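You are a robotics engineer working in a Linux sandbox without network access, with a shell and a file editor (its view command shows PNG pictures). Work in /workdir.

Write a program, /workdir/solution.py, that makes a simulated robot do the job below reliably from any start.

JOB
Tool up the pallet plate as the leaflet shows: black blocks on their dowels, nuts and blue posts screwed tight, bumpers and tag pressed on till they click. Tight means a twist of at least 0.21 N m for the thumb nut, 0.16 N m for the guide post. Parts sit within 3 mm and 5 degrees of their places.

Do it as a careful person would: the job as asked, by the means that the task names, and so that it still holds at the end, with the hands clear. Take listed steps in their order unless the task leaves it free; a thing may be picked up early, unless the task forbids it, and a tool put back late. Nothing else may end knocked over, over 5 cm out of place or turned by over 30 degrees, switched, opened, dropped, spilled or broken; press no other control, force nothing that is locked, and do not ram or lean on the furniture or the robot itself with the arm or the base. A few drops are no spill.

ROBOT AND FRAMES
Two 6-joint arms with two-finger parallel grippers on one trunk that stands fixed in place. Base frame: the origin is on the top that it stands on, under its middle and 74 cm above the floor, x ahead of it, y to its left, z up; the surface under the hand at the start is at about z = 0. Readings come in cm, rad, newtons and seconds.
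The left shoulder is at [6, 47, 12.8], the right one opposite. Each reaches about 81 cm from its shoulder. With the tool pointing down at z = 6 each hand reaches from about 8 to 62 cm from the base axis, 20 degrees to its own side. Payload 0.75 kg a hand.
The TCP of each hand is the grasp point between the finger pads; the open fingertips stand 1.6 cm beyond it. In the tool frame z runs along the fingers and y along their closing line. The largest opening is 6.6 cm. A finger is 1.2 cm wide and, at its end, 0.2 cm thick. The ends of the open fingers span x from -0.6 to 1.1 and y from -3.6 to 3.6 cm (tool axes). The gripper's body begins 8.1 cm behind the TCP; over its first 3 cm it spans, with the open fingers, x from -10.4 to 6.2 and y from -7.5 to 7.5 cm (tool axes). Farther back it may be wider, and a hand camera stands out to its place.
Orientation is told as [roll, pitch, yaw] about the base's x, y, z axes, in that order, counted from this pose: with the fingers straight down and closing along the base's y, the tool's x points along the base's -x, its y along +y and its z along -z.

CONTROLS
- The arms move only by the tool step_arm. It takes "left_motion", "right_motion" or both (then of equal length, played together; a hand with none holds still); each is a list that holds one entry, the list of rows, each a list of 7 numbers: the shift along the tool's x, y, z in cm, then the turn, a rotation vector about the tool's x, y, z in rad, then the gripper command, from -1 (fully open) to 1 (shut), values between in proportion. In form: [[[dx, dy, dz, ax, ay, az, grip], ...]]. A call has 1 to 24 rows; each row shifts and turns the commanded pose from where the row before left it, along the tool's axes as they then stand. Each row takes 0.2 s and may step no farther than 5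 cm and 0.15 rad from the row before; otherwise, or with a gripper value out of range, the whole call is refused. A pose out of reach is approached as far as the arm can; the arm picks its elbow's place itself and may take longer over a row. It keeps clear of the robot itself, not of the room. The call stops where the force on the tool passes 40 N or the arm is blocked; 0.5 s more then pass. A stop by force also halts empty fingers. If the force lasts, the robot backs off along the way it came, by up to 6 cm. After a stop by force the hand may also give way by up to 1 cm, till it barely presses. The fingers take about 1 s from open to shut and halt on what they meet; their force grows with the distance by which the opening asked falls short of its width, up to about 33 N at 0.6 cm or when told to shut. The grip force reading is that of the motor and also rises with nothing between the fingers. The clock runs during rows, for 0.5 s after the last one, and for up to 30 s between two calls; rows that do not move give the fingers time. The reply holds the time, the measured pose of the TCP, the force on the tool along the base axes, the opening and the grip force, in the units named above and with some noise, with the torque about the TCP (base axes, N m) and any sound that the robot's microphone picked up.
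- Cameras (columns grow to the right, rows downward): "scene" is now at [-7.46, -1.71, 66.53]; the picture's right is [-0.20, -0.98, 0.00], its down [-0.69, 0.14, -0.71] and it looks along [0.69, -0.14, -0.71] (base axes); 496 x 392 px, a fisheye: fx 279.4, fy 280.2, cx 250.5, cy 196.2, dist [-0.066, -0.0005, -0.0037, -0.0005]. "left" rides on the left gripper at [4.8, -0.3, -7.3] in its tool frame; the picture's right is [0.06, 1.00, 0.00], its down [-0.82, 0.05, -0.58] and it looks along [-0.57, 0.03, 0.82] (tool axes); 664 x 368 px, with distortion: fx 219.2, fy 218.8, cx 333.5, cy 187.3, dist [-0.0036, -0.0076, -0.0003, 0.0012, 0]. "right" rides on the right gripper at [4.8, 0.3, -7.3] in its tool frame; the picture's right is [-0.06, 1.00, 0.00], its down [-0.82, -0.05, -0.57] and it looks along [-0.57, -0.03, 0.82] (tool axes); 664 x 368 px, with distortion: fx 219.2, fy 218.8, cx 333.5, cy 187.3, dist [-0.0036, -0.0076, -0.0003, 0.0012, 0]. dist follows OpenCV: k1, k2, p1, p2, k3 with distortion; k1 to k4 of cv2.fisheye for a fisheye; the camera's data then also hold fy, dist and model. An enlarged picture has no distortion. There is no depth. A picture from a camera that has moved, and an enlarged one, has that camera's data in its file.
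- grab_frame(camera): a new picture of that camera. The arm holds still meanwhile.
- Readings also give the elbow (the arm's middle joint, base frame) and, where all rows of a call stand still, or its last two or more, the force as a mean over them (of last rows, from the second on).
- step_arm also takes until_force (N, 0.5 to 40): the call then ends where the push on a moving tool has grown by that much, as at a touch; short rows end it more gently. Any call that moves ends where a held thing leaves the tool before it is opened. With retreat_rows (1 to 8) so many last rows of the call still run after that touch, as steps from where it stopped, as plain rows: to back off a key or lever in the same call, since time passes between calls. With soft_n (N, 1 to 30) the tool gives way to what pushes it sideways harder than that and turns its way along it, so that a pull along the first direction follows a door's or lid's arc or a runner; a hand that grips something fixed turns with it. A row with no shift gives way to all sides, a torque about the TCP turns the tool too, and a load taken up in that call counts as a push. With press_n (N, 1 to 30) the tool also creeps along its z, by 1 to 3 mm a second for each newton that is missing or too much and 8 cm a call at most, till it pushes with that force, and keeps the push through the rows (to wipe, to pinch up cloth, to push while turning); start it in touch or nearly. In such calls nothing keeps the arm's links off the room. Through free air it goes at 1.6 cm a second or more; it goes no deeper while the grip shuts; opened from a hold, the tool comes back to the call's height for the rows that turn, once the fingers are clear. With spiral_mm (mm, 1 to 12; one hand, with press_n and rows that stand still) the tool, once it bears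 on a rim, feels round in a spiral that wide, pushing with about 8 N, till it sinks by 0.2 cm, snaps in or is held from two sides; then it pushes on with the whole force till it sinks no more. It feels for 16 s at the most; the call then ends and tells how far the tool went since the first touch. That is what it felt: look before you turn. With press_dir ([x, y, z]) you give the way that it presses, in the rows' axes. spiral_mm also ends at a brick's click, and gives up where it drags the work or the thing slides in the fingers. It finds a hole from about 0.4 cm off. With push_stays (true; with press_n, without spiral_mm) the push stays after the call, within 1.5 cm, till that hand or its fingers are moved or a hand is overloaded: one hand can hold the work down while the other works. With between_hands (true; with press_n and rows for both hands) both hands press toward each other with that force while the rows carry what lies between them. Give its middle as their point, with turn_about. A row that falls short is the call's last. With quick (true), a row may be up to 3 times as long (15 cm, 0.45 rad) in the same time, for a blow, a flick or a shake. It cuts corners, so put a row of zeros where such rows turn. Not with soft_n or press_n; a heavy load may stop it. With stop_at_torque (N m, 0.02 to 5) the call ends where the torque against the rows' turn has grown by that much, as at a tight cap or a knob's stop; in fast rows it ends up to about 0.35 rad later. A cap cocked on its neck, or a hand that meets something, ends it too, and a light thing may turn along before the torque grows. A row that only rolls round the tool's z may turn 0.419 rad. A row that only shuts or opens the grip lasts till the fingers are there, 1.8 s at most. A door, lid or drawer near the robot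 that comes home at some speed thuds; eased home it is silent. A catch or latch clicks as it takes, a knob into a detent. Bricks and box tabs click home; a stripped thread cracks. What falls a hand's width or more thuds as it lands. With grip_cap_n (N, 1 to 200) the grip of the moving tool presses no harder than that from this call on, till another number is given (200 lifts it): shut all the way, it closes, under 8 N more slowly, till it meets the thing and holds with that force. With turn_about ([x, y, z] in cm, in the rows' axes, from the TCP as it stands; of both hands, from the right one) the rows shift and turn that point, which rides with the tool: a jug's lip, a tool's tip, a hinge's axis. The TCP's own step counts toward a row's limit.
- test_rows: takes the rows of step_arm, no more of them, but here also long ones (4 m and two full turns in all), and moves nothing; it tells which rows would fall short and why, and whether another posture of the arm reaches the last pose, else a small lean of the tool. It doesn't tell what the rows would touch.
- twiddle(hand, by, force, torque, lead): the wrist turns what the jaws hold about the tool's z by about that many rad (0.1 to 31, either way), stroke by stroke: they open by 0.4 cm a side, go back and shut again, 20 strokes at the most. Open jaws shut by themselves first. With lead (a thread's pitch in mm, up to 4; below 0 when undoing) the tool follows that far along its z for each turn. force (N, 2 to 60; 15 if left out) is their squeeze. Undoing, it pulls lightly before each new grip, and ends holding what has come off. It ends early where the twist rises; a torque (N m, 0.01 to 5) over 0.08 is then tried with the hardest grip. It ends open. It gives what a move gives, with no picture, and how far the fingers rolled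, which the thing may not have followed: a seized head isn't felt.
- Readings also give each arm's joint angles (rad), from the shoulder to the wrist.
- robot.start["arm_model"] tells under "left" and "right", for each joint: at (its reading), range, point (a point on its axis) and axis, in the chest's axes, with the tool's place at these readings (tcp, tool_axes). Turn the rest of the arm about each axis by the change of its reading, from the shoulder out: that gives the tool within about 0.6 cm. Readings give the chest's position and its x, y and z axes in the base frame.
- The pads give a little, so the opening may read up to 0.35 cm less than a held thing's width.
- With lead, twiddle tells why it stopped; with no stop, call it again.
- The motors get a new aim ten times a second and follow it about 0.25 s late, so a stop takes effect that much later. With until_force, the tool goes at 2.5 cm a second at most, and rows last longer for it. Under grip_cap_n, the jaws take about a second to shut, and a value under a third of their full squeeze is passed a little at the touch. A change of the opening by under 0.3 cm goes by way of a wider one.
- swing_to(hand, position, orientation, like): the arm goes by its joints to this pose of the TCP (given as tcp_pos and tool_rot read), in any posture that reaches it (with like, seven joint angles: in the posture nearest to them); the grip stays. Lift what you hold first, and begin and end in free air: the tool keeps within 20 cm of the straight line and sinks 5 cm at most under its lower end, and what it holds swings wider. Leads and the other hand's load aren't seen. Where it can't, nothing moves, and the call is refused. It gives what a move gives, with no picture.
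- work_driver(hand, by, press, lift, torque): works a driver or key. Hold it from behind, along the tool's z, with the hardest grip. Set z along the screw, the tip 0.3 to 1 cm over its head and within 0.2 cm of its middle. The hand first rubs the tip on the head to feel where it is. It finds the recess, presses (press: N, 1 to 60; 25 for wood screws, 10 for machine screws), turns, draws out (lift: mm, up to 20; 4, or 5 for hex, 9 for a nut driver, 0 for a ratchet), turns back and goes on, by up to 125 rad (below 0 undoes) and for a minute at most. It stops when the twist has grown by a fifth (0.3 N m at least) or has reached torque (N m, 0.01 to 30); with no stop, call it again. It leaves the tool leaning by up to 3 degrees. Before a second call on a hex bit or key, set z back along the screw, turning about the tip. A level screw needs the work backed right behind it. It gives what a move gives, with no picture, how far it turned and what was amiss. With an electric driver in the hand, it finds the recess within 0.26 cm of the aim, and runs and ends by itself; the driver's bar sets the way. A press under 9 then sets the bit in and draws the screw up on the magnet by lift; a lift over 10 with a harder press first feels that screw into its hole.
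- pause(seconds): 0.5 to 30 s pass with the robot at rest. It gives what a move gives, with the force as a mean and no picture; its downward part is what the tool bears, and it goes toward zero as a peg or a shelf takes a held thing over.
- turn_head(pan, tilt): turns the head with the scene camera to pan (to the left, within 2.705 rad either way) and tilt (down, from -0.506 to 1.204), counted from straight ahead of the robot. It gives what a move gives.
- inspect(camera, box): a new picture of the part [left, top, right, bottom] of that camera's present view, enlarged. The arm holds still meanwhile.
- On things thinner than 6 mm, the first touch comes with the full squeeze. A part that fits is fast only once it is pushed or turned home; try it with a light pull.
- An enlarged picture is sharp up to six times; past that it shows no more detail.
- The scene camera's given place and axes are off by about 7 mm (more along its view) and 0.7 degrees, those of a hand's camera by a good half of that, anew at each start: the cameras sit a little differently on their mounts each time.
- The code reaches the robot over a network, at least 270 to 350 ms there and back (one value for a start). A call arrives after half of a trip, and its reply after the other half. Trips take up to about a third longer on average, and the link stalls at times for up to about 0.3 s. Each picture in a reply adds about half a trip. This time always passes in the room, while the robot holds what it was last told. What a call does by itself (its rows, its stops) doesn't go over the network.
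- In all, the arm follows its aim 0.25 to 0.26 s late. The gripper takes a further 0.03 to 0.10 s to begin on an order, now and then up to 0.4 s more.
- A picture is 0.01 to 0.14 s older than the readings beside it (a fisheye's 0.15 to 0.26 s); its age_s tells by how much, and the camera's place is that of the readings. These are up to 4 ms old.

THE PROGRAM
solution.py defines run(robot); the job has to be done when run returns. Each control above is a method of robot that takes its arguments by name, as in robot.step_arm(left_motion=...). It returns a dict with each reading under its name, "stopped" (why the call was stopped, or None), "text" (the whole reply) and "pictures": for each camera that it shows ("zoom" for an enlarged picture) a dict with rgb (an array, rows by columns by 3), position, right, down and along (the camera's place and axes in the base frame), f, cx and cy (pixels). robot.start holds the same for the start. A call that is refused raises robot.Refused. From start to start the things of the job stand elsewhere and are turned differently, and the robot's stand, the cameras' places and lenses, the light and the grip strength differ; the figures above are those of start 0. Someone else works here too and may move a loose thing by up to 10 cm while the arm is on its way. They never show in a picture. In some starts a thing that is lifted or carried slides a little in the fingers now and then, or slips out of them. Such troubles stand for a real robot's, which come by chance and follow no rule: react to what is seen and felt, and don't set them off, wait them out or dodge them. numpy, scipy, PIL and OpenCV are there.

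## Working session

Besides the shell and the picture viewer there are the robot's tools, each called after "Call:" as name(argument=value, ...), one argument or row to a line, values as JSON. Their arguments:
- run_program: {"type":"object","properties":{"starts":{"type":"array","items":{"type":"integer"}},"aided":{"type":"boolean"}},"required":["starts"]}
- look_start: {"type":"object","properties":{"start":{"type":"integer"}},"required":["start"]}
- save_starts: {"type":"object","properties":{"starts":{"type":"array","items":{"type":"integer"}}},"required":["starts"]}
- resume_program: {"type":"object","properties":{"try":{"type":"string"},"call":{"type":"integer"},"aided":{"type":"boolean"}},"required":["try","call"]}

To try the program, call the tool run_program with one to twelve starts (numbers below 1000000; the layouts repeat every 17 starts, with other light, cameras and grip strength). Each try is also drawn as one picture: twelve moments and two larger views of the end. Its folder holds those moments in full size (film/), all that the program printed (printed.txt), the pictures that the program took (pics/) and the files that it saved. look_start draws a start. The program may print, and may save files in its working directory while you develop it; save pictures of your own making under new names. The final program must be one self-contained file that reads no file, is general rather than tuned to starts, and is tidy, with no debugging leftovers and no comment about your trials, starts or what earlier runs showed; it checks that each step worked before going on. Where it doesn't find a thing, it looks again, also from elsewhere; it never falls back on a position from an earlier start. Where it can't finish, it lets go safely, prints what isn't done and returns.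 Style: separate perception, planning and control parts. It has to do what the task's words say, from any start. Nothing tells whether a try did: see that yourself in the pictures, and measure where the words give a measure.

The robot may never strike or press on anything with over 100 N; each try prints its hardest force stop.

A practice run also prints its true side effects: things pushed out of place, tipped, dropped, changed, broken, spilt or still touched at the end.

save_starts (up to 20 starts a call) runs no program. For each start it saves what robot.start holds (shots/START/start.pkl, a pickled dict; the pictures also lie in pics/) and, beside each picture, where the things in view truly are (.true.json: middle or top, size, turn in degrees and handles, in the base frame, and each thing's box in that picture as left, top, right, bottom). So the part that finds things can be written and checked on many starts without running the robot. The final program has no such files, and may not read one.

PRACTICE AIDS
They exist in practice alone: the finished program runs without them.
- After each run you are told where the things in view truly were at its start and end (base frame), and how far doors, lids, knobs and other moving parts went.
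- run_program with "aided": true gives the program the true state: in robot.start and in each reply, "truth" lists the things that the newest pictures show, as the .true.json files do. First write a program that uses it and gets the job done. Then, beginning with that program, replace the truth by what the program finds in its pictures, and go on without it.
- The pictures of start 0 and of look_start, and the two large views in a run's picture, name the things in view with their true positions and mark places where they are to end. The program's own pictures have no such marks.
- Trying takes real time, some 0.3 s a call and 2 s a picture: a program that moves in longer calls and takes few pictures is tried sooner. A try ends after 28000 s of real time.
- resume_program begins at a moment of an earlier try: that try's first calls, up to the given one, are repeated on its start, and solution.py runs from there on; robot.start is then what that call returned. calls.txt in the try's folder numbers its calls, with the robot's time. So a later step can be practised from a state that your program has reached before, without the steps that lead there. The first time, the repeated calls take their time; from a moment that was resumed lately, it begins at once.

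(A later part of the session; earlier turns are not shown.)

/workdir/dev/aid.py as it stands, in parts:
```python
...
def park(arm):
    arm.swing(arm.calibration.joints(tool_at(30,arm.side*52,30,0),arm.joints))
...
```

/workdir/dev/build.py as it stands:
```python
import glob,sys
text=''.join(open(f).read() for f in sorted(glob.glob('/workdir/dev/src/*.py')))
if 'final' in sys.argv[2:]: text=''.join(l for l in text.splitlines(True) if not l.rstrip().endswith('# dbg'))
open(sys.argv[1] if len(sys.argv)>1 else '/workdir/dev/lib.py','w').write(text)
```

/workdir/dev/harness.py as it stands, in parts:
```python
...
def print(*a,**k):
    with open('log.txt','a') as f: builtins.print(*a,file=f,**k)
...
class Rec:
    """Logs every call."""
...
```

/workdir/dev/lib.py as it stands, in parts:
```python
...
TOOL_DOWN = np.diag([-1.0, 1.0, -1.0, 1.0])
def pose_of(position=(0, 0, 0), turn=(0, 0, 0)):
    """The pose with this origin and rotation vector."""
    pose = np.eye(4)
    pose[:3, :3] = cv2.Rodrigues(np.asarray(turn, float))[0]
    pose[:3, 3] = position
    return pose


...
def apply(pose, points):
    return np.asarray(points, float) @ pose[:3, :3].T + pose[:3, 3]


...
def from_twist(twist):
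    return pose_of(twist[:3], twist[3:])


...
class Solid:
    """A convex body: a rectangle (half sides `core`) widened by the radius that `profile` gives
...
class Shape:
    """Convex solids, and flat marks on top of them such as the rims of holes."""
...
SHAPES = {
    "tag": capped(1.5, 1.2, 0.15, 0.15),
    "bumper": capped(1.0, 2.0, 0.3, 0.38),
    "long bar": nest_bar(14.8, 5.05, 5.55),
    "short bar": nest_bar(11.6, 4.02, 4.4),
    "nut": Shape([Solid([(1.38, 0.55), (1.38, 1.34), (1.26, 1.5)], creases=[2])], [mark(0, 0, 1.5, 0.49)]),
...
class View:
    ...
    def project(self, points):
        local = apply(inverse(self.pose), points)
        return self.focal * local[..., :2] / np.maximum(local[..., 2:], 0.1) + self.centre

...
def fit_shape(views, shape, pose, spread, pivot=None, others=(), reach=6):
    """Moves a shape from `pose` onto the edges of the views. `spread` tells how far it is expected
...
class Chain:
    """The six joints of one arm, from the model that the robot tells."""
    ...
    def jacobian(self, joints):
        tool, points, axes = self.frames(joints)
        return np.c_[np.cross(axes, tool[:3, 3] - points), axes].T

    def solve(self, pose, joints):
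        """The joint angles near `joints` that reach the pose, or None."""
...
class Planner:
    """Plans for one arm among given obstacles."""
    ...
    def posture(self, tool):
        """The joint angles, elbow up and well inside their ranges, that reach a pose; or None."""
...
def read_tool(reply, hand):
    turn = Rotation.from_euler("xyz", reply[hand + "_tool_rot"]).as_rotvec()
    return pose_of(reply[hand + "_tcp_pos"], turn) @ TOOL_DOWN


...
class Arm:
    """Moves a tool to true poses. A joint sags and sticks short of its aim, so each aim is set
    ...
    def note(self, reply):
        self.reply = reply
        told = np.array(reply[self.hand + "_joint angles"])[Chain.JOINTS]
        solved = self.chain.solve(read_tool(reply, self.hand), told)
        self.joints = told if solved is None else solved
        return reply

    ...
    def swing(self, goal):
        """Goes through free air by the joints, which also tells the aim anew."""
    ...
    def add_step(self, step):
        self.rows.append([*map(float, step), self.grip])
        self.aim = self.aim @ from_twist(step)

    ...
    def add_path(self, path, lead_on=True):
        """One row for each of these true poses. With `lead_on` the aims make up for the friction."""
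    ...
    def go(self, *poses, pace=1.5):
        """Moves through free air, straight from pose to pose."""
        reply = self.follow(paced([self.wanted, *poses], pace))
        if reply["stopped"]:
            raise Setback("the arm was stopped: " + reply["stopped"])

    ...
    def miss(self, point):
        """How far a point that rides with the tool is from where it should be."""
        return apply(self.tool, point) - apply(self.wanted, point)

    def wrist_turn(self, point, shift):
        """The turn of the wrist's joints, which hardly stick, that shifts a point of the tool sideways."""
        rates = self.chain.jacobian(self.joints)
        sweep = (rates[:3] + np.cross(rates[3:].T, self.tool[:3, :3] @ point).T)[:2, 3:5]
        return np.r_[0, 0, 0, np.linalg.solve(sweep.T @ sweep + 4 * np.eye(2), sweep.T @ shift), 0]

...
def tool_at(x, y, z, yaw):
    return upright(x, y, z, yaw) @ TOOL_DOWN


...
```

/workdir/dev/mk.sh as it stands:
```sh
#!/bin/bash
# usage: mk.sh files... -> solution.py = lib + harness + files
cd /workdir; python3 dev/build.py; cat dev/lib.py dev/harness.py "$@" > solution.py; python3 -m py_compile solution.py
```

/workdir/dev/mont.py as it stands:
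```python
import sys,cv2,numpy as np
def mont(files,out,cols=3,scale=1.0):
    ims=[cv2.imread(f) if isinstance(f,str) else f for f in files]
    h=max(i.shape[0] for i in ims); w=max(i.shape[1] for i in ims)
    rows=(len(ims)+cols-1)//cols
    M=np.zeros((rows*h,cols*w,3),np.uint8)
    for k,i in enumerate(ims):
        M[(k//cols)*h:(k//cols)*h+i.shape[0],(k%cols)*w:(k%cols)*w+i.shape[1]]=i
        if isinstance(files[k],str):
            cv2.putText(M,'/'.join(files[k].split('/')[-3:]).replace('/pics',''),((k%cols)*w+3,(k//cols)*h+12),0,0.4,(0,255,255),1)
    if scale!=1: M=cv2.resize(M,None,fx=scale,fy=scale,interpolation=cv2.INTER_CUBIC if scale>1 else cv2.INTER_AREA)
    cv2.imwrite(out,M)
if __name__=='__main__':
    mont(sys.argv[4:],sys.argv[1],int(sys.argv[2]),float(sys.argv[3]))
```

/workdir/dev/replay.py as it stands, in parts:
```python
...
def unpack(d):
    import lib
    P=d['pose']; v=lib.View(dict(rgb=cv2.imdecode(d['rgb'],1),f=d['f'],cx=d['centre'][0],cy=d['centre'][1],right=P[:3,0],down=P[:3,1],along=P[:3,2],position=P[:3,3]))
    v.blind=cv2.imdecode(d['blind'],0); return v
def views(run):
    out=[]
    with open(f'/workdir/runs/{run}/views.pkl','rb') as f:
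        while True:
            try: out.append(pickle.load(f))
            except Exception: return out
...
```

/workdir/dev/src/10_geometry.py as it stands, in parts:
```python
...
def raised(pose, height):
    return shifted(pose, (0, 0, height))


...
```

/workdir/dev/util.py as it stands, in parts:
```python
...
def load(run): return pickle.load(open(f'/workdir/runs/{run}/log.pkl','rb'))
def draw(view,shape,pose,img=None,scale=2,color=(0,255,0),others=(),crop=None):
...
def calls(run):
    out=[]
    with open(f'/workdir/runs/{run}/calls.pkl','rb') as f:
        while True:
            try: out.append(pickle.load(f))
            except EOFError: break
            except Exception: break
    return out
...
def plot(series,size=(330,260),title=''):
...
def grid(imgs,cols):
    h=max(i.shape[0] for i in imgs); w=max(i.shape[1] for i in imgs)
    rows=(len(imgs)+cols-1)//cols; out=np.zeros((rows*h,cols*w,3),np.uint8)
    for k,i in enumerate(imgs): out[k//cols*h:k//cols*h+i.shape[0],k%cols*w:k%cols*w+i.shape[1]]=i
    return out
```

```bash
cd /workdir; ls runs | tail -20; ls runs/013_start5; cat runs/013_start5/log.txt | cut -c1-170 | head -120
```

```text
003_start0
004_start0
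005_start0
005_start1
005_start3
005_start5
006_start1
007_start1
008_start1
009_start1
010_start1
011_start0
011_start3
012_start1
012_start3
012_start7
013_start1
013_start3
013_start5
013_start7
calls.pkl
calls.txt
film
film.png
fit001.jpg
fit002.jpg
fit003.jpg
fit004.jpg
fit005.jpg
fit006.jpg
fit007.jpg
fit008.jpg
fit009.jpg
fit010.jpg
fit011.jpg
fit012.jpg
fit013.jpg
fit014.jpg
fit015.jpg
fit016.jpg
fit017.jpg
fit018.jpg
fit019.jpg
fit020.jpg
fit021.jpg
fit022.jpg
fit023.jpg
fit024.jpg
fit025.jpg
fit026.jpg
fit027.jpg
fit028.jpg
fit029.jpg
fit030.jpg
fit031.jpg
fit032.jpg
fit033.jpg
fit034.jpg
fit035.jpg
fit036.jpg
fit037.jpg
fit038.jpg
fit039.jpg
fit040.jpg
fit041.jpg
fit042.jpg
fit043.jpg
fit044.jpg
fit045.jpg
fit046.jpg
fit047.jpg
fit048.jpg
fit049.jpg
fit050.jpg
fit051.jpg
fit052.jpg
fit053.jpg
fit054.jpg
fit055.jpg
fit056.jpg
fit057.jpg
fit058.jpg
log.txt
pics
printed.txt
solution.py
views.pkl
plate [30.33   4.324  1.2    0.     0.    -0.005]
16 parts
fingers [ 4.579  0.331 -7.081] 0.9096322919972782
right [0.797 0.53  0.799 0.866 1.683] [ 0.012 -0.001  0.006 -0.056 -0.025  0.037  0.107  0.076  0.258 -0.002 -0.     0.    -0.069  0.316 -0.026  0.    -0.     0.     0.00
== tall block [30.  -7.6  1.2] 2 t 30.9
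   worth 3.3397756828424887 8.6
  #1 take tall block score 0.69 n 316 moved [ 2.2 -1.8 -1.2] [ 0.2  0.1 -0.3]
      settle [0.2 0.8 0.8]   width 3.59 miss [-0.527  0.018 -1.698]
  #2 held tall block score 0.56 n 245 moved [0.1 0.9 0.4] [ 0.1 -0.1 -0.2]
   grasp [0.052 0.04  8.388] [-0.1 -0.4] 3.59
  #3 held tall block score 0.53 n 279 moved [ 0.   0.1 -0. ] [ 0.  -0.  -0.1]
   grasp [0.051 0.046 8.392] [-0.1 -0.4] 3.59
  #4 plate score 0.66 n 293 moved [ 0.  -0.3 -0.5] [0.2 0.1 0.1]
  #5 target score 0.73 n 68 moved [ 0. -0. -0.] [-0. -0. -0.]
      settle [-1.  -1.6 -6.2]      settle [-2.5 -3.7 -2.8]      settle [-0.4 -1.1 -0.8]    hover [ 0.1 -0.6 14.5] tilt [0.1 0.3] [-5.7, -8.5, -5.5] 3.59 60.8
    lowered [ 1.9  2.1 14.6] lag 4.9 [-0.6, -1.3, -1.1]
    stirred [ 3.7  5.1 13.7] tilt [-0.5 -0.9] [1.0, 3.4, -0.4] 3.59 67.2
    stirred [ 1.8  1.4 12.6] tilt [-0.  -0.2] [-4.6, -6.1, -1.5] 3.59 72.7
    lowered [ 3.8  4.4 11.7] lag 6.0 [-0.2, 0.3, 1.0]
  #6 held tall block score 0.53 n 275 moved [-0.  -0.1  0.1] [-0.1 -0.  -0. ]
   grasp [0.051 0.035 8.386] [-0.1 -0.3] 3.59
    RESULT err [ 0. -0.] None [ 4.   4.4 11.3] tilt [-0.4 -0.7] [-0.2, 0.3, 1.0] 3.59 73.9
  #7 held tall block score 0.54 n 277 moved [-0.   0.1 -0. ] [0.1 0.  0.1]
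   grasp [0.053 0.046 8.388] [-0.1 -0.4] 3.59
  #8 plate score 0.68 n 290 moved [-0.3 -0.2 -0.5] [0.2 0.1 0. ]
  #9 target score 0.76 n 72 moved [ 0.  -0.1 -0. ] [-0.  0. -0.]
      settle [ 0.7 -1.9 -4.4]      settle [-0.1 -0.4 -1.6]    hover [ 1.  -1.4 15.3] tilt [0.1 0.1] [1.5, 2.0, 0.4] 3.59 86.3
    lowered [ 0.6 -1.9 11.6] lag 1.9 [0.5, 1.5, 1.1]
    lowered [ 0.7 -1.3 11.2] lag 5.5 [0.8, 2.8, 7.2]
    stirred [ 1.5 -0.7 10.9] tilt [-0.  -0.3] [-3.2, -3.6, 2.4] 3.59 93.9
    stirred [ 1.7 -0.4 11.2] tilt [ 0.4 -0.5] [2.7, 3.2, 6.9] 3.59 99.4
  #10 held tall block score 0.55 n 280 moved [ 0.4 -0.4  0.1] [-0.2 -0.3 -0.1]
   grasp [0.016 0.011 8.374] [ 0.2 -0.1] 3.59
    RESULT err [ 0.5 -1.4] None [ 2.1 -0.4 11.1] tilt [ 0.1 -0.3] [2.7, 3.2, 6.9] 3.59 99.4
  #11 held tall block score 0.52 n 282 moved [0.1 0.2 0.1] [ 0.1 -0.   0.1]
   grasp [0.011 0.033 8.367] [ 0.2 -0.3] 3.59
  #12 plate score 0.67 n 296 moved [-0.1 -0.2 -0.7] [0.2 0.1 0. ]
  #13 target score 0.76 n 72 moved [ 0. -0. -0.] [-0. -0. -0.]
      settle [-1.8 -0.8 -4.3]      settle [-0.7 -1.1 -1.6]      settle [ 0.7  0.6 -0. ]    hover [-2.   0.1 14.4] tilt [-0.1  0.2] [0.5, 0.7, 0.4] 3.59 113.2
    lowered [-2.3 -0.  11.5] lag 1.8 [-0.3, 0.8, 1.9]
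    lowered [-2.   0.  11.5] lag 5.8 [2.8, 4.5, 9.5]
    stirred [-1.2  0.5  5.7] tilt [-0.1 -0.1] [1.4, 4.1, -0.2] 3.59 120.7
    lowered [-1.2  0.5  5.5] lag -0.2 [1.8, 2.3, -1.2]
  #14 held tall block score 0.54 n 289 moved [ 0.4 -0.1  0.1] [-0.  -0.3 -0.1]
   grasp [-0.029  0.026  8.359] [ 0.6 -0.3] 3.59
    RESULT err [-2.5 -0.2] stirred 0.3 [-0.7  0.6  5.7] tilt [-0.5 -0.1] [1.8, 2.3, -1.2] 3.59 122.0
  #15 held tall block score 0.55 n 280 moved [ 0.1  0.2 -0.1] [ 0.1 -0.1  0. ]
   grasp [-0.041  0.043  8.37 ] [ 0.7 -0.4] 3.59
  #16 plate score 0.67 n 303 moved [-0.3 -0.  -0.6] [0.2 0.1 0.1]
  #17 target score 0.76 n 72 moved [ 0. -0. -0.] [-0. -0. -0.]
      settle [-1.4 -1.5 -4.6]      settle [-0.2  0.2 -2.2]    hover [-0.6  2.3 14.1] tilt [0.4 0.1] [2.2, 3.6, 0.3] 3.59 134.4
    lowered [-0.6  2.3 11.3] lag 1.6 [0.5, 0.2, 0.3]
    lowered [-0.7  2.3 11.1] lag 5.4 [1.4, 4.0, 8.8]
    stirred [ 0.6  3.  11.3] tilt [ 0.  -0.2] [-1.4, -0.1, 4.2] 3.59 141.9
    stirred [ 1.4  4.1 10.9] tilt [ 0.2 -0.6] [-2.5, -3.4, 2.5] 3.59 147.4
  #18 held tall block score 0.54 n 277 moved [ 0.1 -0.5  0.1] [-0.3 -0.1 -0.1]
   grasp [-0.055 -0.004  8.357] [ 0.8 -0. ] 3.59
    RESULT err [-0.6  2.4] None [ 1.9  3.7 11.3] tilt [-0.  -0.3] [-2.5, -3.4, 2.5] 3.59 147.4
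  #19 held tall block score 0.54 n 281 moved [-0.   0.1  0. ] [0. 0. 0.]
   grasp [-0.053  0.005  8.356] [ 0.8 -0.1] 3.59
  #20 plate score 0.68 n 290 moved [-0.2 -0.2 -0.8] [0.2 0.1 0.1]
  #21 target score 0.74 n 72 moved [ 0. -0. -0.] [-0.  0. -0.]
      settle [-2.2 -1.8 -8.8]      settle [-3.1 -3.9 -4. ]      settle [-0.5 -1.7 -0.5]    hover [ 4.7  1.9 14.8] tilt [0.1 0.1] [-5.5, -7.1, -5.5] 3.59 160.9
    lowered [ 6.5  4.4 14.8] lag 5.1 [-2.7, -2.5, -1.0]
    stirred [ 6.9  5.5 14. ] tilt [-0.2 -0.7] [-0.8, 0.6, -2.0] 3.59 167.2
    stirred [ 5.4  4.1 13. ] tilt [ 0.  -0.5] [-2.2, -3.7, -3.4] 3.59 172.7
    lowered [ 8.4  6.8 12.8] lag 7.1 [1.3, 1.9, 0.6]
  #22 held tall block score 0.55 n 276 moved [-0.  -0.1  0. ] [-0.  0. -0.]
   grasp [-0.051 -0.004  8.355] [ 0.8 -0. ] 3.59
    RESULT err [3.3 1.2] None [ 8.3  6.3 12.5] tilt [-0.5 -0.9] [1.3, 1.9, 0.6] 3.59 174.0
  #23 held tall block score 0.53 n 281 moved [ 0.   0.1 -0. ] [ 0.  0. -0.]
   grasp [-0.052  0.005  8.358] [ 0.8 -0.1] 3.59
  #24 plate score 0.65 n 295 moved [-0.3 -0.3 -0.6] [0.2 0.1 0.1]
  #25 target score 0.74 n 72 moved [ 0.  -0.1 -0. ] [-0.  0. -0.]
      settle [-0.4 -1.4 -5.4]      settle [-1.3 -2.6 -1.8]      settle [ 0.3  0.5 -0.1]    hover [ 1.1  1.7 14.8] tilt [ 0.2 -0.2] [0.9, 1.4, 0.2] 3.59 187.4
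    lowered [ 0.5  1.4 11.5] lag 1.8 [-0.4, 1.3, 0.5]
    lowered [ 0.5  1.5 11.2] lag 5.5 [3.5, 6.1, 9.8]
    stirred [ 1.6  2.4 10.9] tilt [ 0.1 -0.6] [3.2, 4.8, 9.1] 3.59 194.9
    stirred [ 2.7  2.8 11. ] tilt [ 0.1 -0.9] [2.6, 4.4, 7.2] 3.59 200.5
  #26 held tall block score 0.54 n 279 moved [ 0.2 -0.4  0.2] [-0.3 -0.2 -0.1]
   grasp [-0.067 -0.04   8.338] [0.9 0.3] 3.59
    RESULT err [-0.  0.] None [ 3.2  2.7 11.3] tilt [-0.  -0.7] [2.6, 4.4, 7.2] 3.59 200.5
  #27 held tall block score 0.53 n 278 moved [ 0.   0.1 -0. ] [ 0.1 -0.  -0. ]
   grasp [-0.071 -0.031  8.342] [0.9 0.2] 3.59
  #28 plate score 0.67 n 303 moved [-0.4 -0.3 -0.6] [0.2 0.1 0.1]
  #29 target score 0.74 n 72 moved [ 0.  -0.1 -0. ] [-0.  0. -0.]
      settle [-0.6 -2.3 -6.1]      settle [-2.2 -2.6 -2.9]      settle [-0.3 -0.4 -1. ]    hover [ 0.  -0.2 14.3] tilt [0.3 0.1] [-3.6, -4.8, -4.1] 3.59 213.9
    lowered [ 1.5  2.1 13.3] lag 3.6 [-1.5, -1.6, 0.1]
    stirred [ 2.6  2.1 11.3] tilt [-0.  -0.4] [-2.0, -2.6, -2.2] 3.59 220.2
    lowered [ 2.5  2.  11.3] lag 5.6 [1.6, 1.6, 4.7]
    stirred [ 4.3  4.8 11.3] tilt [-0.  -1.2] [0.1, -2.5, 2.6] 3.59 226.9
    lowered [ 4.3  4.8 11.3] lag 5.6 [-0.9, -1.5, 1.8]
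  #30 held tall block score 0.51 n 267 moved [-0.3 -0.1  0.2] [-0.1  0.2  0.1]
   grasp [-0.04  -0.043  8.318] [0.7 0.3] 3.59
    RESULT err [-0.  0.] None [ 3.8  4.7 11.7] tilt [ 0.2 -1.2] [-0.9, -1.5, 1.8] 3.59 228.2
  #31 held tall block score 0.52 n 284 moved [ 0.   0.2 -0.1] [0.1 0.  0.1]
   grasp [-0.041 -0.026  8.328] [0.7 0.2] 3.59
  #32 plate score 0.67 n 303 moved [-0.4 -0.1 -0.7] [0.2 0.1 0. ]
  #33 target score 0.73 n 72 moved [-0.  -0.1 -0. ] [-0. -0. -0.]
      settle [-0.2 -1.8 -7.9]      settle [-1.9 -4.7 -4.2]      settle [-0.4  0.2 -1.9]    hover [-0.3  0.3 13.4] tilt [0.6 0.2] [-1.3, -0.2, -3.9] 3.59 241.4
    lowered [ 1.4  2.8 13.5] lag 3.8 [1.6, 2.1, -1.4]
    stirred [ 1.3  3.1 12.8] tilt [ 0.3 -0.5] [-1.6, -0.3, -3.1] 3.59 247.8
    stirred [ 0.   1.7 12.5] tilt [ 0.6 -0.2] [-2.4, -2.4, -2.9] 3.59 253.2
  #34 held tall block score 0.50 n 283 moved [0.  0.1 0. ] [ 0.1 -0.  -0. ]
   grasp [-0.045 -0.017  8.326] [0.7 0.1] 3.59
    RESULT err [0. 0.] None [ 0.8  1.5 12.7] tilt [ 0.5 -0.2] [-2.4, -2.4, -2.9] 3.59 253.2
  #35 held tall block score 0.52 n 286 moved [-0.1 -0.1 -0.1] [-0.  0.  0.]
   grasp [-0.039 -0.024  8.332] [0.7 0.2] 3.59
  #36 plate score 0.66 n 299 moved [-0.4 -0.2 -0.6] [0.3 0.1 0.1]
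  #37 target score 0.74 n 72 moved [ 0. -0. -0.] [-0. -0. -0.]
      settle [-0.9 -3.2 -8.8]      settle [-1.8 -3.8 -4.4]      settle [-0.7 -1.3 -0.6]    hover [ 1.   1.1 14.8] tilt [ 0.2 -0.1] [-3.3, -3.7, -5.2] 3.59 266.6
    lowered [ 3.2  4.2 14.8] lag 5.1 [0.4, 2.6, -0.8]
    stirred [ 2.8  4.6 13.2] tilt [ 0. -1.] [-1.0, -0.3, -1.8] 3.59 272.9
    lowered [ 3.9  4.4 12.8] lag 7.1 [-0.3, -0.1, -0.3]
    stirred [ 4.4  4.5 11.4] tilt [ 0.  -1.1] [0.0, -0.8, -2.6] 3.59 279.7
    lowered [ 4.9  4.1 11.3] lag 5.6 [-0.6, -1.7, -1.7]
  #38 held tall block score 0.49 n 261 moved [-0.7 -0.3  0.6] [-0.1  0.5 -0.2]
   grasp [ 0.033 -0.048  8.269] [0.2 0.3] 3.59
    RESULT err [0. 0.] None [ 4.3  4.  12.3] tilt [ 0.4 -0.9] [-0.6, -1.7, -1.7] 3.59 280.9
    lowered [ 4.4  4.1 34. ] lag 6.7 [2.4, 2.7, 0.2]
```

View /workdir/start0/pics/000_scene.png

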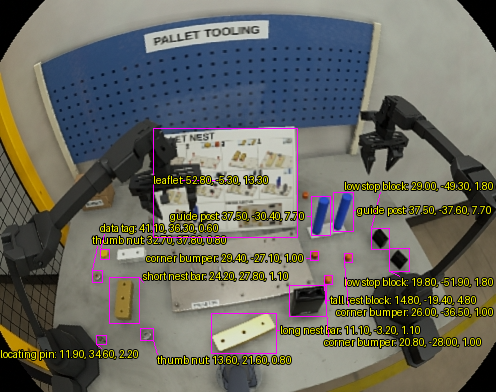

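```bash
cd /workdir; ls dev; for r in 006 007 008 009 010; do echo "== $r"; diff <(sed -n '/^def run/,$p' runs/${r}_start1/solution.py) /dev/null | cut -c3-200 | head -40; done
```

```text
a1.py
a2.py
a3.py
a4.py
a5.py
a6.py
aid.py
ba.py
ba0.pkl
ba1.pkl
ba2.py
build.py
cal0.pkl
cal0.py
cal1.py
cal2.py
cal3.py
drift.py
drift2.py
e1.py
e2.py
e3.py
e4.py
e5.py
e6.py
e7.py
harness.py
lag.py
lib.py
mk.sh
mont.py
nutfit.py
par.pkl
parts.py
replay.py
scale.py
src
t.py
tall.py
tall2.py
tall3.py
tr.py
util.py
== 006
44d0
def run(robot):
    log=[('start',robot.start)]
    def rec(tag,r):
        log.append((tag,r)); return r
    park={'left':[30,52,30],'right':[30,-52,30]}
    for h in park: rec('park',robot.swing_to(hand=h,position=park[h],orientation=[0,0,0]))
    things={}
    for pan,tilt in ((0,1.0),(0.65,0.95),(-0.65,0.95)):
        robot.turn_head(pan=pan,tilt=tilt)
        r=rec('scene',robot.inspect(camera='scene',box=[130,76,370,316]))
        for t in r['truth']: things[(t['name'],tuple(t['centre']))]=t
    seen=set()
    for (n,c),t in things.items():
        if n in seen or n=='leaflet': continue
        seen.add(n)
        h='left' if c[1]>0 else 'right'
        r=robot.turn_head(pan=float(np.arctan2(c[1],c[0]+3)),tilt=float(min(1.2,np.arctan2(65-c[2],np.hypot(c[0]+8,c[1])))))
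        w=35 if max(t['size'])<10 else 45
        rec(('zoom',t),robot.inspect(camera='scene',box=[250-w,196-w,250+w,196+w]))
    seen=set()
    for (n,c),t in things.items():
        if n in seen or n=='leaflet': continue
        seen.add(n)
        h='left' if c[1]>0 else 'right'
        s=np.array([6,47 if h=='left' else -47]); d=np.array(c[:2])-s; az=np.arctan2(d[1],d[0]); d=d/np.linalg.norm(d)
        top=t['foot_top_z'][1]
        try:
            robot.swing_to(hand=h,position=[c[0],c[1],24],orientation=[0,0,az])
            for back,z in ((0,max(top+5,10)),(6,max(top+5,10))):
                p=np.array(c[:2])-back*d
                rec('sw',robot.swing_to(hand=h,position=[p[0],p[1],z],orientation=[0,0,az]))
                rec(('hand',t),robot.inspect(camera=h,box=[230,40,450,200] if back==0 else [230,110,450,270]))
            robot.swing_to(hand=h,position=[p[0],p[1],24],orientation=[0,0,az])
        except robot.Refused as e: print(n,e)
    robot.swing_to(hand='right',position=park['right'],orientation=[0,0,0])
    robot.turn_head(pan=0.2,tilt=0.7)
    for yaw in (0,90,-90,-170):
        rec('sw',robot.swing_to(hand='left',position=[25,15,16],orientation=[0,0,float(np.radians(yaw))]))
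        rec('grip',robot.inspect(camera='scene',box=[150,110,330,290]))
== 007
24d0
def run(robot):
    robot=Rec(robot)
    arms={h:Arm(robot,h) for h in('left','right')}
    for a in arms.values(): park(a)
    plate=scene_plate(robot)
    rng=np.random.default_rng(0)
    for a in arms.values():
        calibrate(a,plate)
        side=np.sign(a.chain.shoulder[1])
        for x,y,yaw in ((-3,12,-60),(-5,2,0),(3,8,-100)):
            g=plate@tool_at(x,side*y,9,side*np.radians(yaw))
            a.go(a.line(g,3)); print('arrive',a.miss(g)*10)
            for k in range(3):
                a.go(a.line(g)); print('  fix',a.miss(g)*10,(a.joints-a.last[1])*1000,a.last[2])
            for k in range(3):
                g=shifted(g,np.r_[rng.normal(0,.1,2),0]); a.go(a.line(g)); print('  step',a.miss(g)*10,(a.joints-a.last[1])*1000,a.last[2])
            for k in range(2):
                v=a.look([60,0,604,300]); f=fit_shape([v],PLATE,plate,np.r_[[.2]*3,[.007]*3],v.pose,reach=4)
                p=apply(g,[0,0,6]); print('  seen',round(f.score,2),(apply(f.pose@inverse(plate),p)-p)*10)
                if k==0:
                    g=raised(g,-2.5); a.go(a.line(g,.5)); print('  down',a.miss(g)*10,(a.joints-a.last[1])*1000,a.last[2])
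            robot.pause(seconds=3); a.note(robot.last); print('  wait',a.miss(g)*10)
            a.go(a.line(raised(g,5)))
        park(a)
== 008
27d0
def run(robot):
    robot=Rec(robot)
    a=Arm(robot,'left'); b=Arm(robot,'right')
    b.swing(b.calibration.joints(tool_at(30,-52,30,0),b.joints))
    q0=a.chain.solve(tool_at(28,12,14,-0.5),a.joints)
    F=a.chain.forward
    a.swing(q0); 
    c=a.chain.solve(a.aim,q0)
    def pauses(n):
        for k in range(n): a.note(robot.pause(seconds=0.5))
    pauses(5)
    # descents
    for dz in (-3,3,-1,-1,-1,3):
        n=6
        a.send([raised(a.aim,dz*k/n) for k in range(1,n+1)]); pauses(4)
    c=a.chain.solve(a.aim,q0)
    # slow hysteresis loop
    step=np.array([2,3,3,1.5,1.5,2.5])*1e-3
    for s in [1]*12+[-1]*22+[1]*14:
        c=c+s*step; a.send([F(c)])
    # dither landing
    rng=np.random.default_rng(1)
    B=np.array([5,10,8,2,2,6])*1e-3
    for k in range(10):
        c=c+rng.normal(0,0.02,6)*[1,1,1,.5,.5,1]
        amp=[2.4,-2.0,1.7,-1.4,1.1,-0.8,0.5,0]
        a.send([F(c+B*x) for x in amp for _ in range(1 if k%2 else 2)]); pauses(1)
== 009
14d0
def run(robot):
    robot=Rec(robot)
    a=Arm(robot,'left'); b=Arm(robot,'right')
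    b.swing(b.calibration.joints(tool_at(30,-52,30,0),b.joints))
    q0=a.chain.solve(tool_at(28,10,10,-0.5),a.joints)
    F=a.chain.forward
    a.swing(q0); 
    c=a.chain.solve(a.aim,q0)
    mode=int(abs(robot.start['left_tcp_pos'][0]*100))%1
    for k in range(6): a.send([F(c)])
    for j,st in ((4,1.5e-3),(2,3e-3),(0,2e-3)):
        for s in [1]*16+[-1]*10:
            c=c.copy(); c[j]+=s*st; a.send([F(c)])
            if j==4: robot.inspect(camera='left',box=[160,0,504,190])
== 010
24d0
def run(robot):
    robot=Rec(robot)
    a=Arm(robot,'left'); b=Arm(robot,'right')
    b.swing(b.calibration.joints(tool_at(30,-52,30,0),b.joints))
    g0=tool_at(28,10,12,-0.5)
    q0=a.chain.solve(g0,a.joints)
    F=a.chain.forward
    a.swing(q0); rng=np.random.default_rng(0)
    def rep(name,E):
        E=np.array(E); print(name,'mean',E.mean(0).round(1),'\n     std',E.std(0).round(2))
    def err(c): return np.r_[(a.joints-c)*1e3,(F(a.joints)[:3,3]-F(c)[:3,3])*10]
    E=[]
    for k in range(10):
        q=q0.copy(); q[4]+=1.5e-3*k; t=robot.last['t']; a.swing(q); E.append(err(a.chain.solve(a.aim,q)))
    print(np.array(E)[:,4].round(1),robot.last['t']-t); rep('swing ramp',E)
    h=np.array([1,1,1,1,-1,1])
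    for name,m,n in (('25/3',25,3),('25/1',25,1),('40/6',40,6),('swing',25,0)):
        E=[]
        for k in range(10):
            c=a.chain.solve(shifted(g0,rng.normal(0,.15,3)),q0); pre=c-h*m*1e-3
            if n: a.send([F(pre)]*2+[F(pre+(c-pre)*j/n) for j in range(1,n+1)]+[F(c)])
            else: a.send([F(pre)]); a.swing(c); c=a.chain.solve(a.aim,c)
            E.append(err(c))
        rep(name,E)
```

```bash
cd /workdir; cat runs/010_start1/log.txt runs/010_start1/printed.txt 2>/dev/null| cut -c1-200 | head -30; cd dev; cat > t.py <<'E'
from util import *
import lib
from lib import *
C=calls('009_start1')
st=C[0][2]
chest=pose_of(st["chest position"]); ch=Chain(st['arm_model']['left'],chest)
aim=None;rows=[]
for n,kw,r in C[1:]:
    if n=='swing_to' and kw['hand']=='left':
        aim=pose_of(kw['position'],Rotation.from_euler('xyz',kw['orientation']).as_rotvec())@TOOL_DOWN
    elif n=='step_arm':
        for x in kw['left_motion'][0]: aim=aim@from_twist(x[:6])
    else: continue
    if aim is None: continue
    q=ch.solve(read_tool(r,'left'),np.array(r['left_joint angles'])[Chain.JOINTS]); c=ch.solve(aim,q)
    tau=ch.jacobian(q).T@np.r_[np.array(r['left_contact_force'])/100,r['left_ft_torque']]
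    rows.append(np.r_[c,q,tau])
R=np.array(rows); np.set_printoptions(precision=1,linewidth=200)
ims=[]
for j in range(6):
    x=np.arange(len(R)); ims.append(plot([(x,(R[:,j]-R[0,j])*1e3),(x,(R[:,6+j]-R[0,j])*1e3),(x,-R[:,12+j]*10)],(440,240),'J%d aim(b) q(r) -tau*10(g)'%j))
cv2.imwrite('view/t.png',grid(ims,3))
E
python3 t.py
```

```text
[ 1.9  0.6 -1.3 -3.1 -1.7 -0.1 -2.  -4.  -6.  -0.1] 1.0
swing ramp mean [-3.9 13.5  4.6 -1.5 -1.6  1.8  1.2  1.9 -7.2] 
     std [0.36 0.46 1.71 0.45 2.23 0.57 0.28 0.3  0.46]
25/3 mean [-3.3  6.5  1.6 -4.2  1.5 -1.9  1.5  1.8 -3.2] 
     std [1.74 2.24 4.08 2.06 3.11 2.81 0.56 0.74 0.68]
25/1 mean [-3.1  6.8  1.  -3.6  2.4  0.1  1.3  1.7 -3.2] 
     std [1.72 3.68 5.96 2.82 4.93 2.39 0.45 0.89 1.26]
40/6 mean [-3.3  4.8  4.2 -4.6  0.6 -1.7  1.3  2.3 -3.3] 
     std [2.47 1.88 1.6  0.97 2.01 3.62 0.92 0.56 0.79]
swing mean [-4.  12.1  3.1 -4.2  3.3 -6.1  1.4  2.6 -6.2] 
     std [1.4  3.91 2.43 1.64 2.24 1.74 0.41 0.89 1.37]
```

View /workdir/dev/view/t.png

```text
The path /workdir/dev/view/t.png does not exist. Please provide a valid path.
```

```bash
cd /workdir/dev; ls /workdir; sed -i "s#'view/t.png'#'/workdir/view/t.png'#" t.py; python3 t.py
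```

```text
__pycache__
dev
pics
runs
shots
solution.py
start0
view
```

View /workdir/view/t.png

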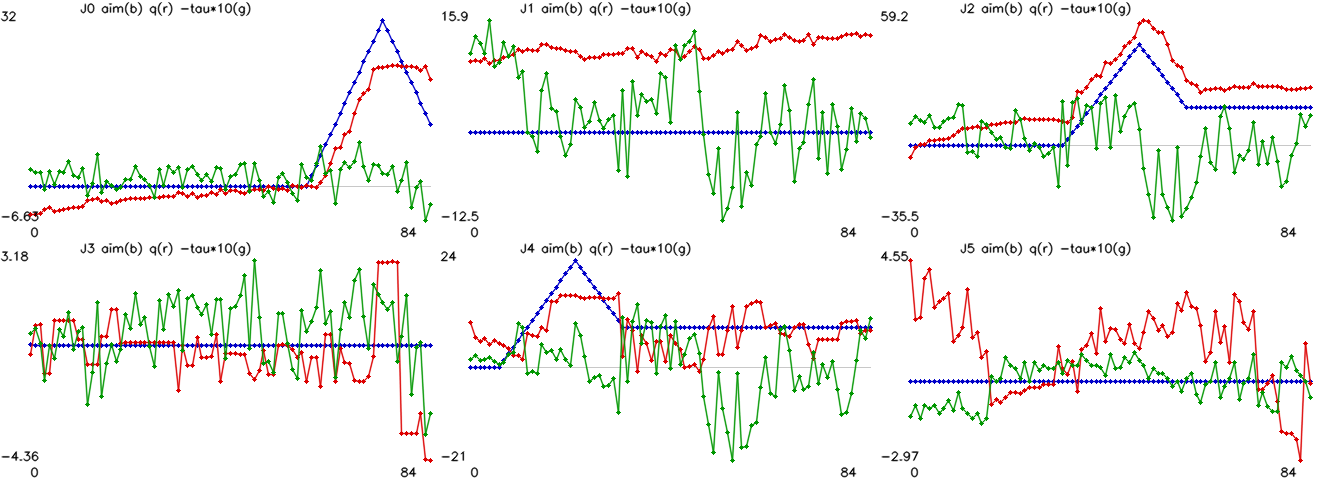

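```bash
cd /workdir; cat > dev/e8.py <<'E'
def run(robot):
    robot=Rec(robot)
    try: job(robot)
    except Exception: print(traceback.format_exc())
def job(robot):
    arms={h:Arm(robot,h) for h in('left','right')}
    for a in arms.values(): park(a)
    seed=int(abs(robot.start['left_tcp_pos'][0]*100+robot.start['right_tcp_pos'][0]*1000)); rng=np.random.default_rng(seed)
    out=[]
    for hand,x,y,z in (('left',30,12,14),('right',30,-5,20)):
        a=arms[hand]; P=Planner(a.calibration,None)
        for rep in range(4):
            for mode in ('1','2','5','2+2','swing','force'):
                lat=('none','wrist','none','cart')[rep]
                g=tool_at(x+rng.normal(0,1),y+rng.normal(0,1),z,-a.side*0.9+rng.normal(0,.3))
                a.swing(P.posture(raised(g,1.5))); a.go(g,pace=0.6); rec=[np.r_[a.miss(np.array([0,0,2.])),0,0,(a.joints-a.goal)]]; tot=np.zeros(2)
                for k in range(5):
                    s=rng.normal(0,.1,2)*(lat!='none'); tot=tot+s
                    if lat=='wrist': a.trim=a.trim+a.wrist_turn(np.array([0,0,2.]),s)
                    if lat=='cart': a.trim=a.trim+np.linalg.solve(a.chain.jacobian(a.joints),np.r_[s,0,0,0,0])
                    n={'1':1,'5':5,'swing':1}.get(mode,2); w=a.wanted
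                    a.add_path([raised(w,-0.25*(i+1)/n) for i in range(n)])
                    if mode=='2+2': a.add_step(np.zeros(6)); a.add_step(np.zeros(6))
                    if mode=='swing':
                        a.rows=[]; turn=Rotation.from_matrix((a.aim@TOOL_DOWN)[:3,:3]).as_euler('xyz')
                        a.note(robot.swing_to(hand=hand,position=a.aim[:3,3].tolist(),orientation=turn.tolist(),like=np.insert(a.goal,2,0).tolist()))
                    else: a.run(**({'until_force':30} if mode=='force' else {}))
                    rec.append(np.r_[a.miss(np.array([0,0,2.])),tot,(a.joints-a.goal)])
                out.append((hand,mode,lat,np.array(rec),a.joints,a.reply[hand+'_contact_force'])); pickle.dump(out,open('out.pkl','wb'))
        park(a)
E
dev/mk.sh dev/aid.py dev/e8.py
```

```text
(no output)
```

Call:
run_program(
  starts=[1,3,5],
  aided=true,
)

```text
start 1: the program ran to its end; ended at 471 s after 340 calls; force stops 0; side effects: none; picture: runs/014_start1/film.png
truly, at the start (base frame, cm): long nest bar middle [19.2, 24.6, 1.1], turned -65.0 degrees; locating pin middle [36.1, 23.2, 2.2], turned -65.0 degrees; low stop block middle [11.9, -18.5, 1.8], turned -125.0 degrees; short nest bar middle [29.4, 37.5, 1.1], turned 148.0 degrees; low stop block middle [29.3, -33.2, 1.8], turned 109.0 degrees; tall rest block middle [20.0, -40.9, 4.8], turned -156.0 degrees; thumb nut middle [11.6, 7.5, 0.8], turned 0.0 degrees; thumb nut middle [51.6, 39.1, 0.8], turned 62.0 degrees; guide post middle [37.5, -25.4, 7.7], turned -90.0 degrees; guide post middle [37.5, -32.6, 7.7], turned -90.0 degrees; corner bumper middle [17.3, -27.5, 1.0], turned -74.0 degrees; corner bumper middle [43.9, -21.0, 1.0], turned 145.0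 degrees; corner bumper middle [7.4, -25.5, 1.0], turned -155.0 degrees; corner bumper middle [46.0, -36.6, 1.0], turned 24.0 degrees; data tag middle [19.2, 38.0, 0.6], turned -39.0 degrees; leaflet middle [58.6, 1.4, 13.3], turned -93.0 degrees
truly, at the end (base frame, cm): long nest bar middle [19.2, 24.6, 1.1], turned -65.0 degrees; locating pin middle [36.1, 23.2, 2.2], turned -65.0 degrees; low stop block middle [11.9, -18.5, 1.8], turned -125.0 degrees; short nest bar middle [29.4, 37.5, 1.1], turned 148.0 degrees; low stop block middle [29.3, -33.2, 1.8], turned 109.0 degrees; tall rest block middle [20.0, -40.9, 4.8], turned -156.0 degrees; thumb nut middle [11.6, 7.5, 0.8], turned 0.0 degrees; thumb nut middle [51.6, 39.1, 0.8], turned 62.0 degrees; guide post middle [37.5, -25.4, 7.7], turned -90.0 degrees; guide post middle [37.5, -32.6, 7.7], turned -90.0 degrees; corner bumper middle [17.3, -27.5, 1.0], turned -74.0 degrees; corner bumper middle [43.9, -21.0, 1.0], turned 145.0 degrees; corner bumper middle [7.4, -25.5, 1.0], turned -155.0 degrees; corner bumper middle [46.0, -36.6, 1.0], turned 24.0 degrees; data tag middle [19.2, 38.0, 0.6], turned -39.0 degrees; stock box middle [66.0, 47.6, 9.0], turned -87.0 degrees

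start 3: the program ran to its end; ended at 501 s after 340 calls; force stops 0; side effects: none; picture: runs/014_start3/film.png
truly, at the start (base frame, cm): long nest bar middle [22.5, 34.7, 1.1], turned -38.0 degrees; low stop block middle [37.1, -45.0, 1.8], turned -91.0 degrees; short nest bar middle [23.3, 55.1, 1.1], turned 77.0 degrees; locating pin middle [32.3, 33.6, 2.2], turned 93.0 degrees; low stop block middle [30.8, -22.8, 1.8], turned 54.0 degrees; tall rest block middle [14.5, -15.0, 4.8], turned 63.0 degrees; thumb nut middle [50.4, 26.7, 0.8], turned -136.0 degrees; thumb nut middle [7.4, 28.4, 0.8], turned 105.0 degrees; guide post middle [37.5, -20.4, 7.7], turned -90.0 degrees; guide post middle [37.5, -27.6, 7.7], turned -90.0 degrees; corner bumper middle [10.7, 2.9, 1.0], turned -133.0 degrees; corner bumper middle [10.8, -30.4, 1.0], turned -123.0 degrees; corner bumper middle [25.1, -25.7, 1.0], turned 132.0 degrees; corner bumper middle [18.9, -42.2, 1.0], turned -147.0 degrees; data tag middle [52.9, 40.2, 0.6], turned 159.0 degrees; leaflet middle [58.6, -0.9, 13.3], turned -85.0 degrees
truly, at the end (base frame, cm): long nest bar middle [22.5, 34.7, 1.1], turned -38.0 degrees; low stop block middle [37.1, -45.0, 1.8], turned -91.0 degrees; short nest bar middle [23.3, 55.1, 1.1], turned 77.0 degrees; locating pin middle [32.3, 33.6, 2.2], turned 93.0 degrees; low stop block middle [30.8, -22.8, 1.8], turned 54.0 degrees; tall rest block middle [14.5, -15.0, 4.8], turned 63.0 degrees; thumb nut middle [50.4, 26.7, 0.8], turned -136.0 degrees; thumb nut middle [7.4, 28.4, 0.8], turned 105.0 degrees; guide post middle [37.5, -20.4, 7.7], turned -90.0 degrees; guide post middle [37.5, -27.6, 7.7], turned -90.0 degrees; corner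 bumper middle [10.7, 2.9, 1.0], turned -133.0 degrees; corner bumper middle [10.8, -30.4, 1.0], turned -123.0 degrees; corner bumper middle [25.1, -25.7, 1.0], turned 132.0 degrees; corner bumper middle [18.9, -42.2, 1.0], turned -147.0 degrees; data tag middle [52.9, 40.2, 0.6], turned 159.0 degrees; stock box middle [66.0, 52.6, 9.0], turned -87.0 degrees

start 5: the program ran to its end; ended at 487 s after 340 calls; force stops 0; side effects: none; picture: runs/014_start5/film.png
truly, at the start (base frame, cm): long nest bar middle [6.5, 14.7, 1.1], turned 94.0 degrees; locating pin middle [43.4, 17.9, 2.2], turned 127.0 degrees; low stop block middle [10.1, -11.9, 1.8], turned -147.0 degrees; short nest bar middle [16.5, 34.7, 1.1], turned -137.0 degrees; locating pin middle [24.8, 29.9, 2.2], turned -108.0 degrees; low stop block middle [42.3, -9.2, 1.8], turned -10.0 degrees; tall rest block middle [51.8, -34.8, 4.8], turned -71.0 degrees; thumb nut middle [26.4, 48.1, 0.8], turned 75.0 degrees; thumb nut middle [49.4, 44.3, 0.8], turned -61.0 degrees; guide post middle [37.5, -20.4, 7.7], turned -90.0 degrees; guide post middle [37.5, -27.6, 7.7], turned -90.0 degrees; corner bumper middle [20.9, -36.4, 1.0], turned 66.0 degrees; corner bumper middle [25.9, -42.4, 1.0], turned 37.0 degrees; corner bumper middle [37.4, -34.5, 1.0], turned -169.0 degrees; corner bumper middle [43.7, -49.3, 1.0], turned 66.0 degrees; data tag middle [47.6, 30.0, 0.6], turned 5.0 degrees
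truly, at the end (base frame, cm): long nest bar middle [6.5, 14.7, 1.1], turned 94.0 degrees; locating pin middle [43.4, 17.9, 2.2], turned 127.0 degrees; low stop block middle [10.1, -11.9, 1.8], turned -147.0 degrees; short nest bar middle [16.5, 34.7, 1.1], turned -137.0 degrees; locating pin middle [24.8, 29.9, 2.2], turned -108.0 degrees; low stop block middle [42.3, -9.2, 1.8], turned -10.0 degrees; tall rest block middle [51.8, -34.8, 4.8], turned -71.0 degrees; thumb nut middle [26.4, 48.1, 0.8], turned 75.0 degrees; thumb nut middle [49.4, 44.3, 0.8], turned -61.0 degrees; guide post middle [37.5, -20.4, 7.7], turned -90.0 degrees; guide post middle [37.5, -27.6, 7.7], turned -90.0 degrees; corner bumper middle [20.9, -36.4, 1.0], turned 66.0 degrees; corner bumper middle [25.9, -42.4, 1.0], turned 37.0 degrees; corner bumper middle [37.4, -34.5, 1.0], turned -169.0 degrees; corner bumper middle [43.7, -49.3, 1.0], turned 66.0 degrees; data tag middle [47.6, 30.0, 0.6], turned 5.0 degrees
```

```bash
cd /workdir/dev; cat > t.py <<'E'
from util import *
np.set_printoptions(precision=2,linewidth=200)
D=[]
for s in (1,3,5): D+=[(s,)+x for x in pickle.load(open(f'/workdir/runs/014_start{s}/out.pkl','rb'))]
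for hand in('left','right'):
  for mode in ('1','2','5','2+2','swing','force'):
    R=np.array([d[4] for d in D if d[1]==hand and d[2]==mode and d[3]=='none'])
    inc=np.diff(R,axis=1)
    s=''
    for lat in('wrist','cart'):
        Q=np.array([d[4] for d in D if d[1]==hand and d[2]==mode and d[3]==lat]); i=np.diff(Q,axis=1).reshape(-1,11)
        g=np.sum(i[:,:2]*i[:,3:5])/np.sum(i[:,3:5]**2); s+=' %s gain %.2f res %.2f'%(lat,g,10*np.sqrt(np.mean((i[:,:2]-g*i[:,3:5])**2)))
    print(hand,mode.ljust(6),'inc rms',10*np.sqrt(np.mean(inc[:,:,:3]**2,axis=(0,1))),'about mean',10*np.sqrt(np.mean(R[:,:,:3].var(axis=1),axis=0)),s)
for s in (1,3,5):
  for hand in('left','right'):
    R=np.array([d[4] for d in D if d[0]==s and d[1]==hand and d[3]=='none' and d[2]!='swing'])
    print(s,hand,'mean',10*R[:,:,:3].mean((0,1)),'std',10*R[:,:,:3].std((0,1)),'q',1e3*R[:,:,5:].mean((0,1)).round(4),1e3*R[:,:,5:].std((0,1)).round(4))
E
python3 t.py
```

```text
left 1      inc rms [0.33 0.44 0.26] about mean [0.25 0.33 0.25]  wrist gain 0.79 res 0.37 cart gain 0.22 res 0.40
left 2      inc rms [0.37 0.44 0.45] about mean [0.25 0.34 0.33]  wrist gain 0.84 res 0.44 cart gain 0.68 res 0.64
left 5      inc rms [0.32 0.52 0.66] about mean [0.24 0.39 0.41]  wrist gain 0.52 res 0.60 cart gain 0.37 res 0.51
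left 2+2    inc rms [0.35 0.41 0.53] about mean [0.28 0.3  0.42]  wrist gain 0.55 res 0.38 cart gain 0.25 res 0.60
left swing  inc rms [0.28 0.36 0.43] about mean [0.22 0.23 0.31]  wrist gain 0.58 res 0.50 cart gain 0.50 res 0.52
left force  inc rms [0.23 0.36 0.55] about mean [0.22 0.3  0.39]  wrist gain 0.62 res 0.65 cart gain 0.60 res 0.59
right 1      inc rms [0.28 0.46 0.84] about mean [0.24 0.35 0.67]  wrist gain 0.82 res 0.39 cart gain 0.40 res 0.63
right 2      inc rms [0.29 0.45 0.94] about mean [0.28 0.3  0.87]  wrist gain 0.95 res 0.41 cart gain 0.31 res 0.57
right 5      inc rms [0.23 0.38 0.91] about mean [0.22 0.26 0.74]  wrist gain 0.73 res 0.57 cart gain 0.32 res 0.43
right 2+2    inc rms [0.24 0.34 0.86] about mean [0.19 0.29 0.73]  wrist gain 0.91 res 0.58 cart gain 0.12 res 0.50
right swing  inc rms [0.26 0.35 0.85] about mean [0.18 0.26 0.75]  wrist gain 0.54 res 0.59 cart gain 0.28 res 0.60
right force  inc rms [0.24 0.4  1.03] about mean [0.16 0.27 0.67]  wrist gain 0.84 res 0.73 cart gain 0.44 res 0.48
1 left mean [ 0.05  0.44 -0.39] std [0.52 0.53 0.62] q [-0.4  0.1  1.1 -0.6 -0.  -1.2] [1.3 2.  3.7 1.1 3.3 3.7]
1 right mean [-0.53  0.05 -1.52] std [0.77 0.55 0.94] q [ 1.1  3.2 -0.1 -0.2  1.8 -0.6] [1.5 2.5 4.9 1.3 3.4 2.2]
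3 left mean [-0.15 -0.02 -0.02] std [0.42 0.42 0.38] q [ 0.1  0.5 -0.6  0.4  1.1 -1.3] [1.1 1.7 2.4 1.  2.2 3.6]
3 right mean [ 0.01 -0.15 -1.14] std [0.99 0.7  1.23] q [ 0.1  5.  -4.4 -0.7  5.5  0.2] [2.4 2.6 4.9 1.1 3.9 2. ]
5 left mean [-0.39  0.13 -0.51] std [0.62 0.59 0.33] q [ 0.6  0.8  0.6  0.   0.7 -0.4] [1.9 1.7 2.9 1.3 3.2 2.2]
5 right mean [-0.17 -0.03 -1.2 ] std [1.01 0.65 1.13] q [-0.2  1.   2.4  1.  -1.6 -0.4] [2.5 2.3 3.9 1.3 3.1 1.9]
```

```bash
cd /workdir/dev; cat replay.py | head -20; cat > t.py <<'E'
from util import *
import lib; from lib import *
from replay import views,unpack
V=views('013_start1')
S=Shape([Solid([(0.3, 0), (0.4, 0.2), (0.4, 1.6)]), Solid([(0.75, 1.6), (0.75, 2.5), (0.65, 2.6)]), Solid([(0.4, 2.6), (0.4, 3.76), (0.19, 4.4)])])
ims=[]
for k in (43,44,45,46):
    d=V[k]; v=unpack(d); v=v[0] if isinstance(v,tuple) else v
    for sh in (SHAPES['pin'],S):
        f=fit_shape([v],sh,d['fit'],np.r_[.3,.3,.3,.004,.004,1e-4] if k<46 else np.r_[.3,.3,.3,.05,.05,1e-4],reach=5); print(k,d['name'],round(f.score,2),f.pose[:3,3],np.degrees(f.pose[:2,2]))
        c=(v.project(apply(f.pose,(0,0,2.2)))*2).astype(int); im=draw(v,sh,f.pose)
        im=cv2.copyMakeBorder(im,200,200,200,200,0); ims.append(im[c[1]+40:c[1]+360,c[0]+100:c[0]+300])
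cv2.imwrite('/workdir/view/t.png',grid(ims,8))
E
python3 t.py; python3 - <<'E'
import json,glob
seen=set()
for f in sorted(glob.glob('/workdir/shots/*/pics/*.true.json')):
    T=json.load(open(f)); T=T['things'] if isinstance(T,dict) else T
    for t in T:
        if not any(k in t['name'] for k in('bar','pin','block','nut','post','bumper','tag','leaflet')):
            s=(t['name'],tuple(t['centre']),tuple(t['size']),t['yaw'])
            if s not in seen: seen.add(s); print(s)
E
```

```text
"""replay(run, hook): reruns that run's own solution.py on its logged replies; hook(name,view,fit,shape,guess,others) for each show()."""
import os,sys,pickle,io,contextlib,tempfile
from util import *
class Done(BaseException): pass
class Refused(Exception): pass
class Replay:
    Refused=Refused
    def __init__(s,run):
        s.f=open(f'/workdir/runs/{run}/calls.pkl','rb'); s.start=s._next()[2]
    def _next(s):
        try: c=pickle.load(s.f)
        except Exception: raise Done()
        r=c[2]
        if 'pictures' in r: r['pictures']={k:pic(r,k) for k in r['pictures']}
        return c
    def __getattr__(s,name):
        def call(**kw):
            c=s._next(); assert c[0]==name,(c[0],name)
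            if 'refused' in c[2]: raise Refused(c[2]['refused'])
            return c[2]
43 side 0.51 [36.748 23.126  0.176] [0.054 0.057]
43 side 0.6 [36.717 23.152  0.214] [-0.02  0.18]
44 side 0.58 [36.618 23.076  0.233] [-0.102  0.11 ]
44 side 0.68 [36.618 23.077  0.237] [-0.1    0.105]
45 take pin 0.58 [36.723 23.144  0.031] [-0.227  0.346]
45 take pin 0.6 [36.658 23.195  0.164] [-0.09  0.2 ]
46 held pin 0.6 [36.721 23.089  2.906] [-2.142  1.222]
46 held pin 0.62 [36.624 23.183  2.863] [-0.524 -0.359]
```

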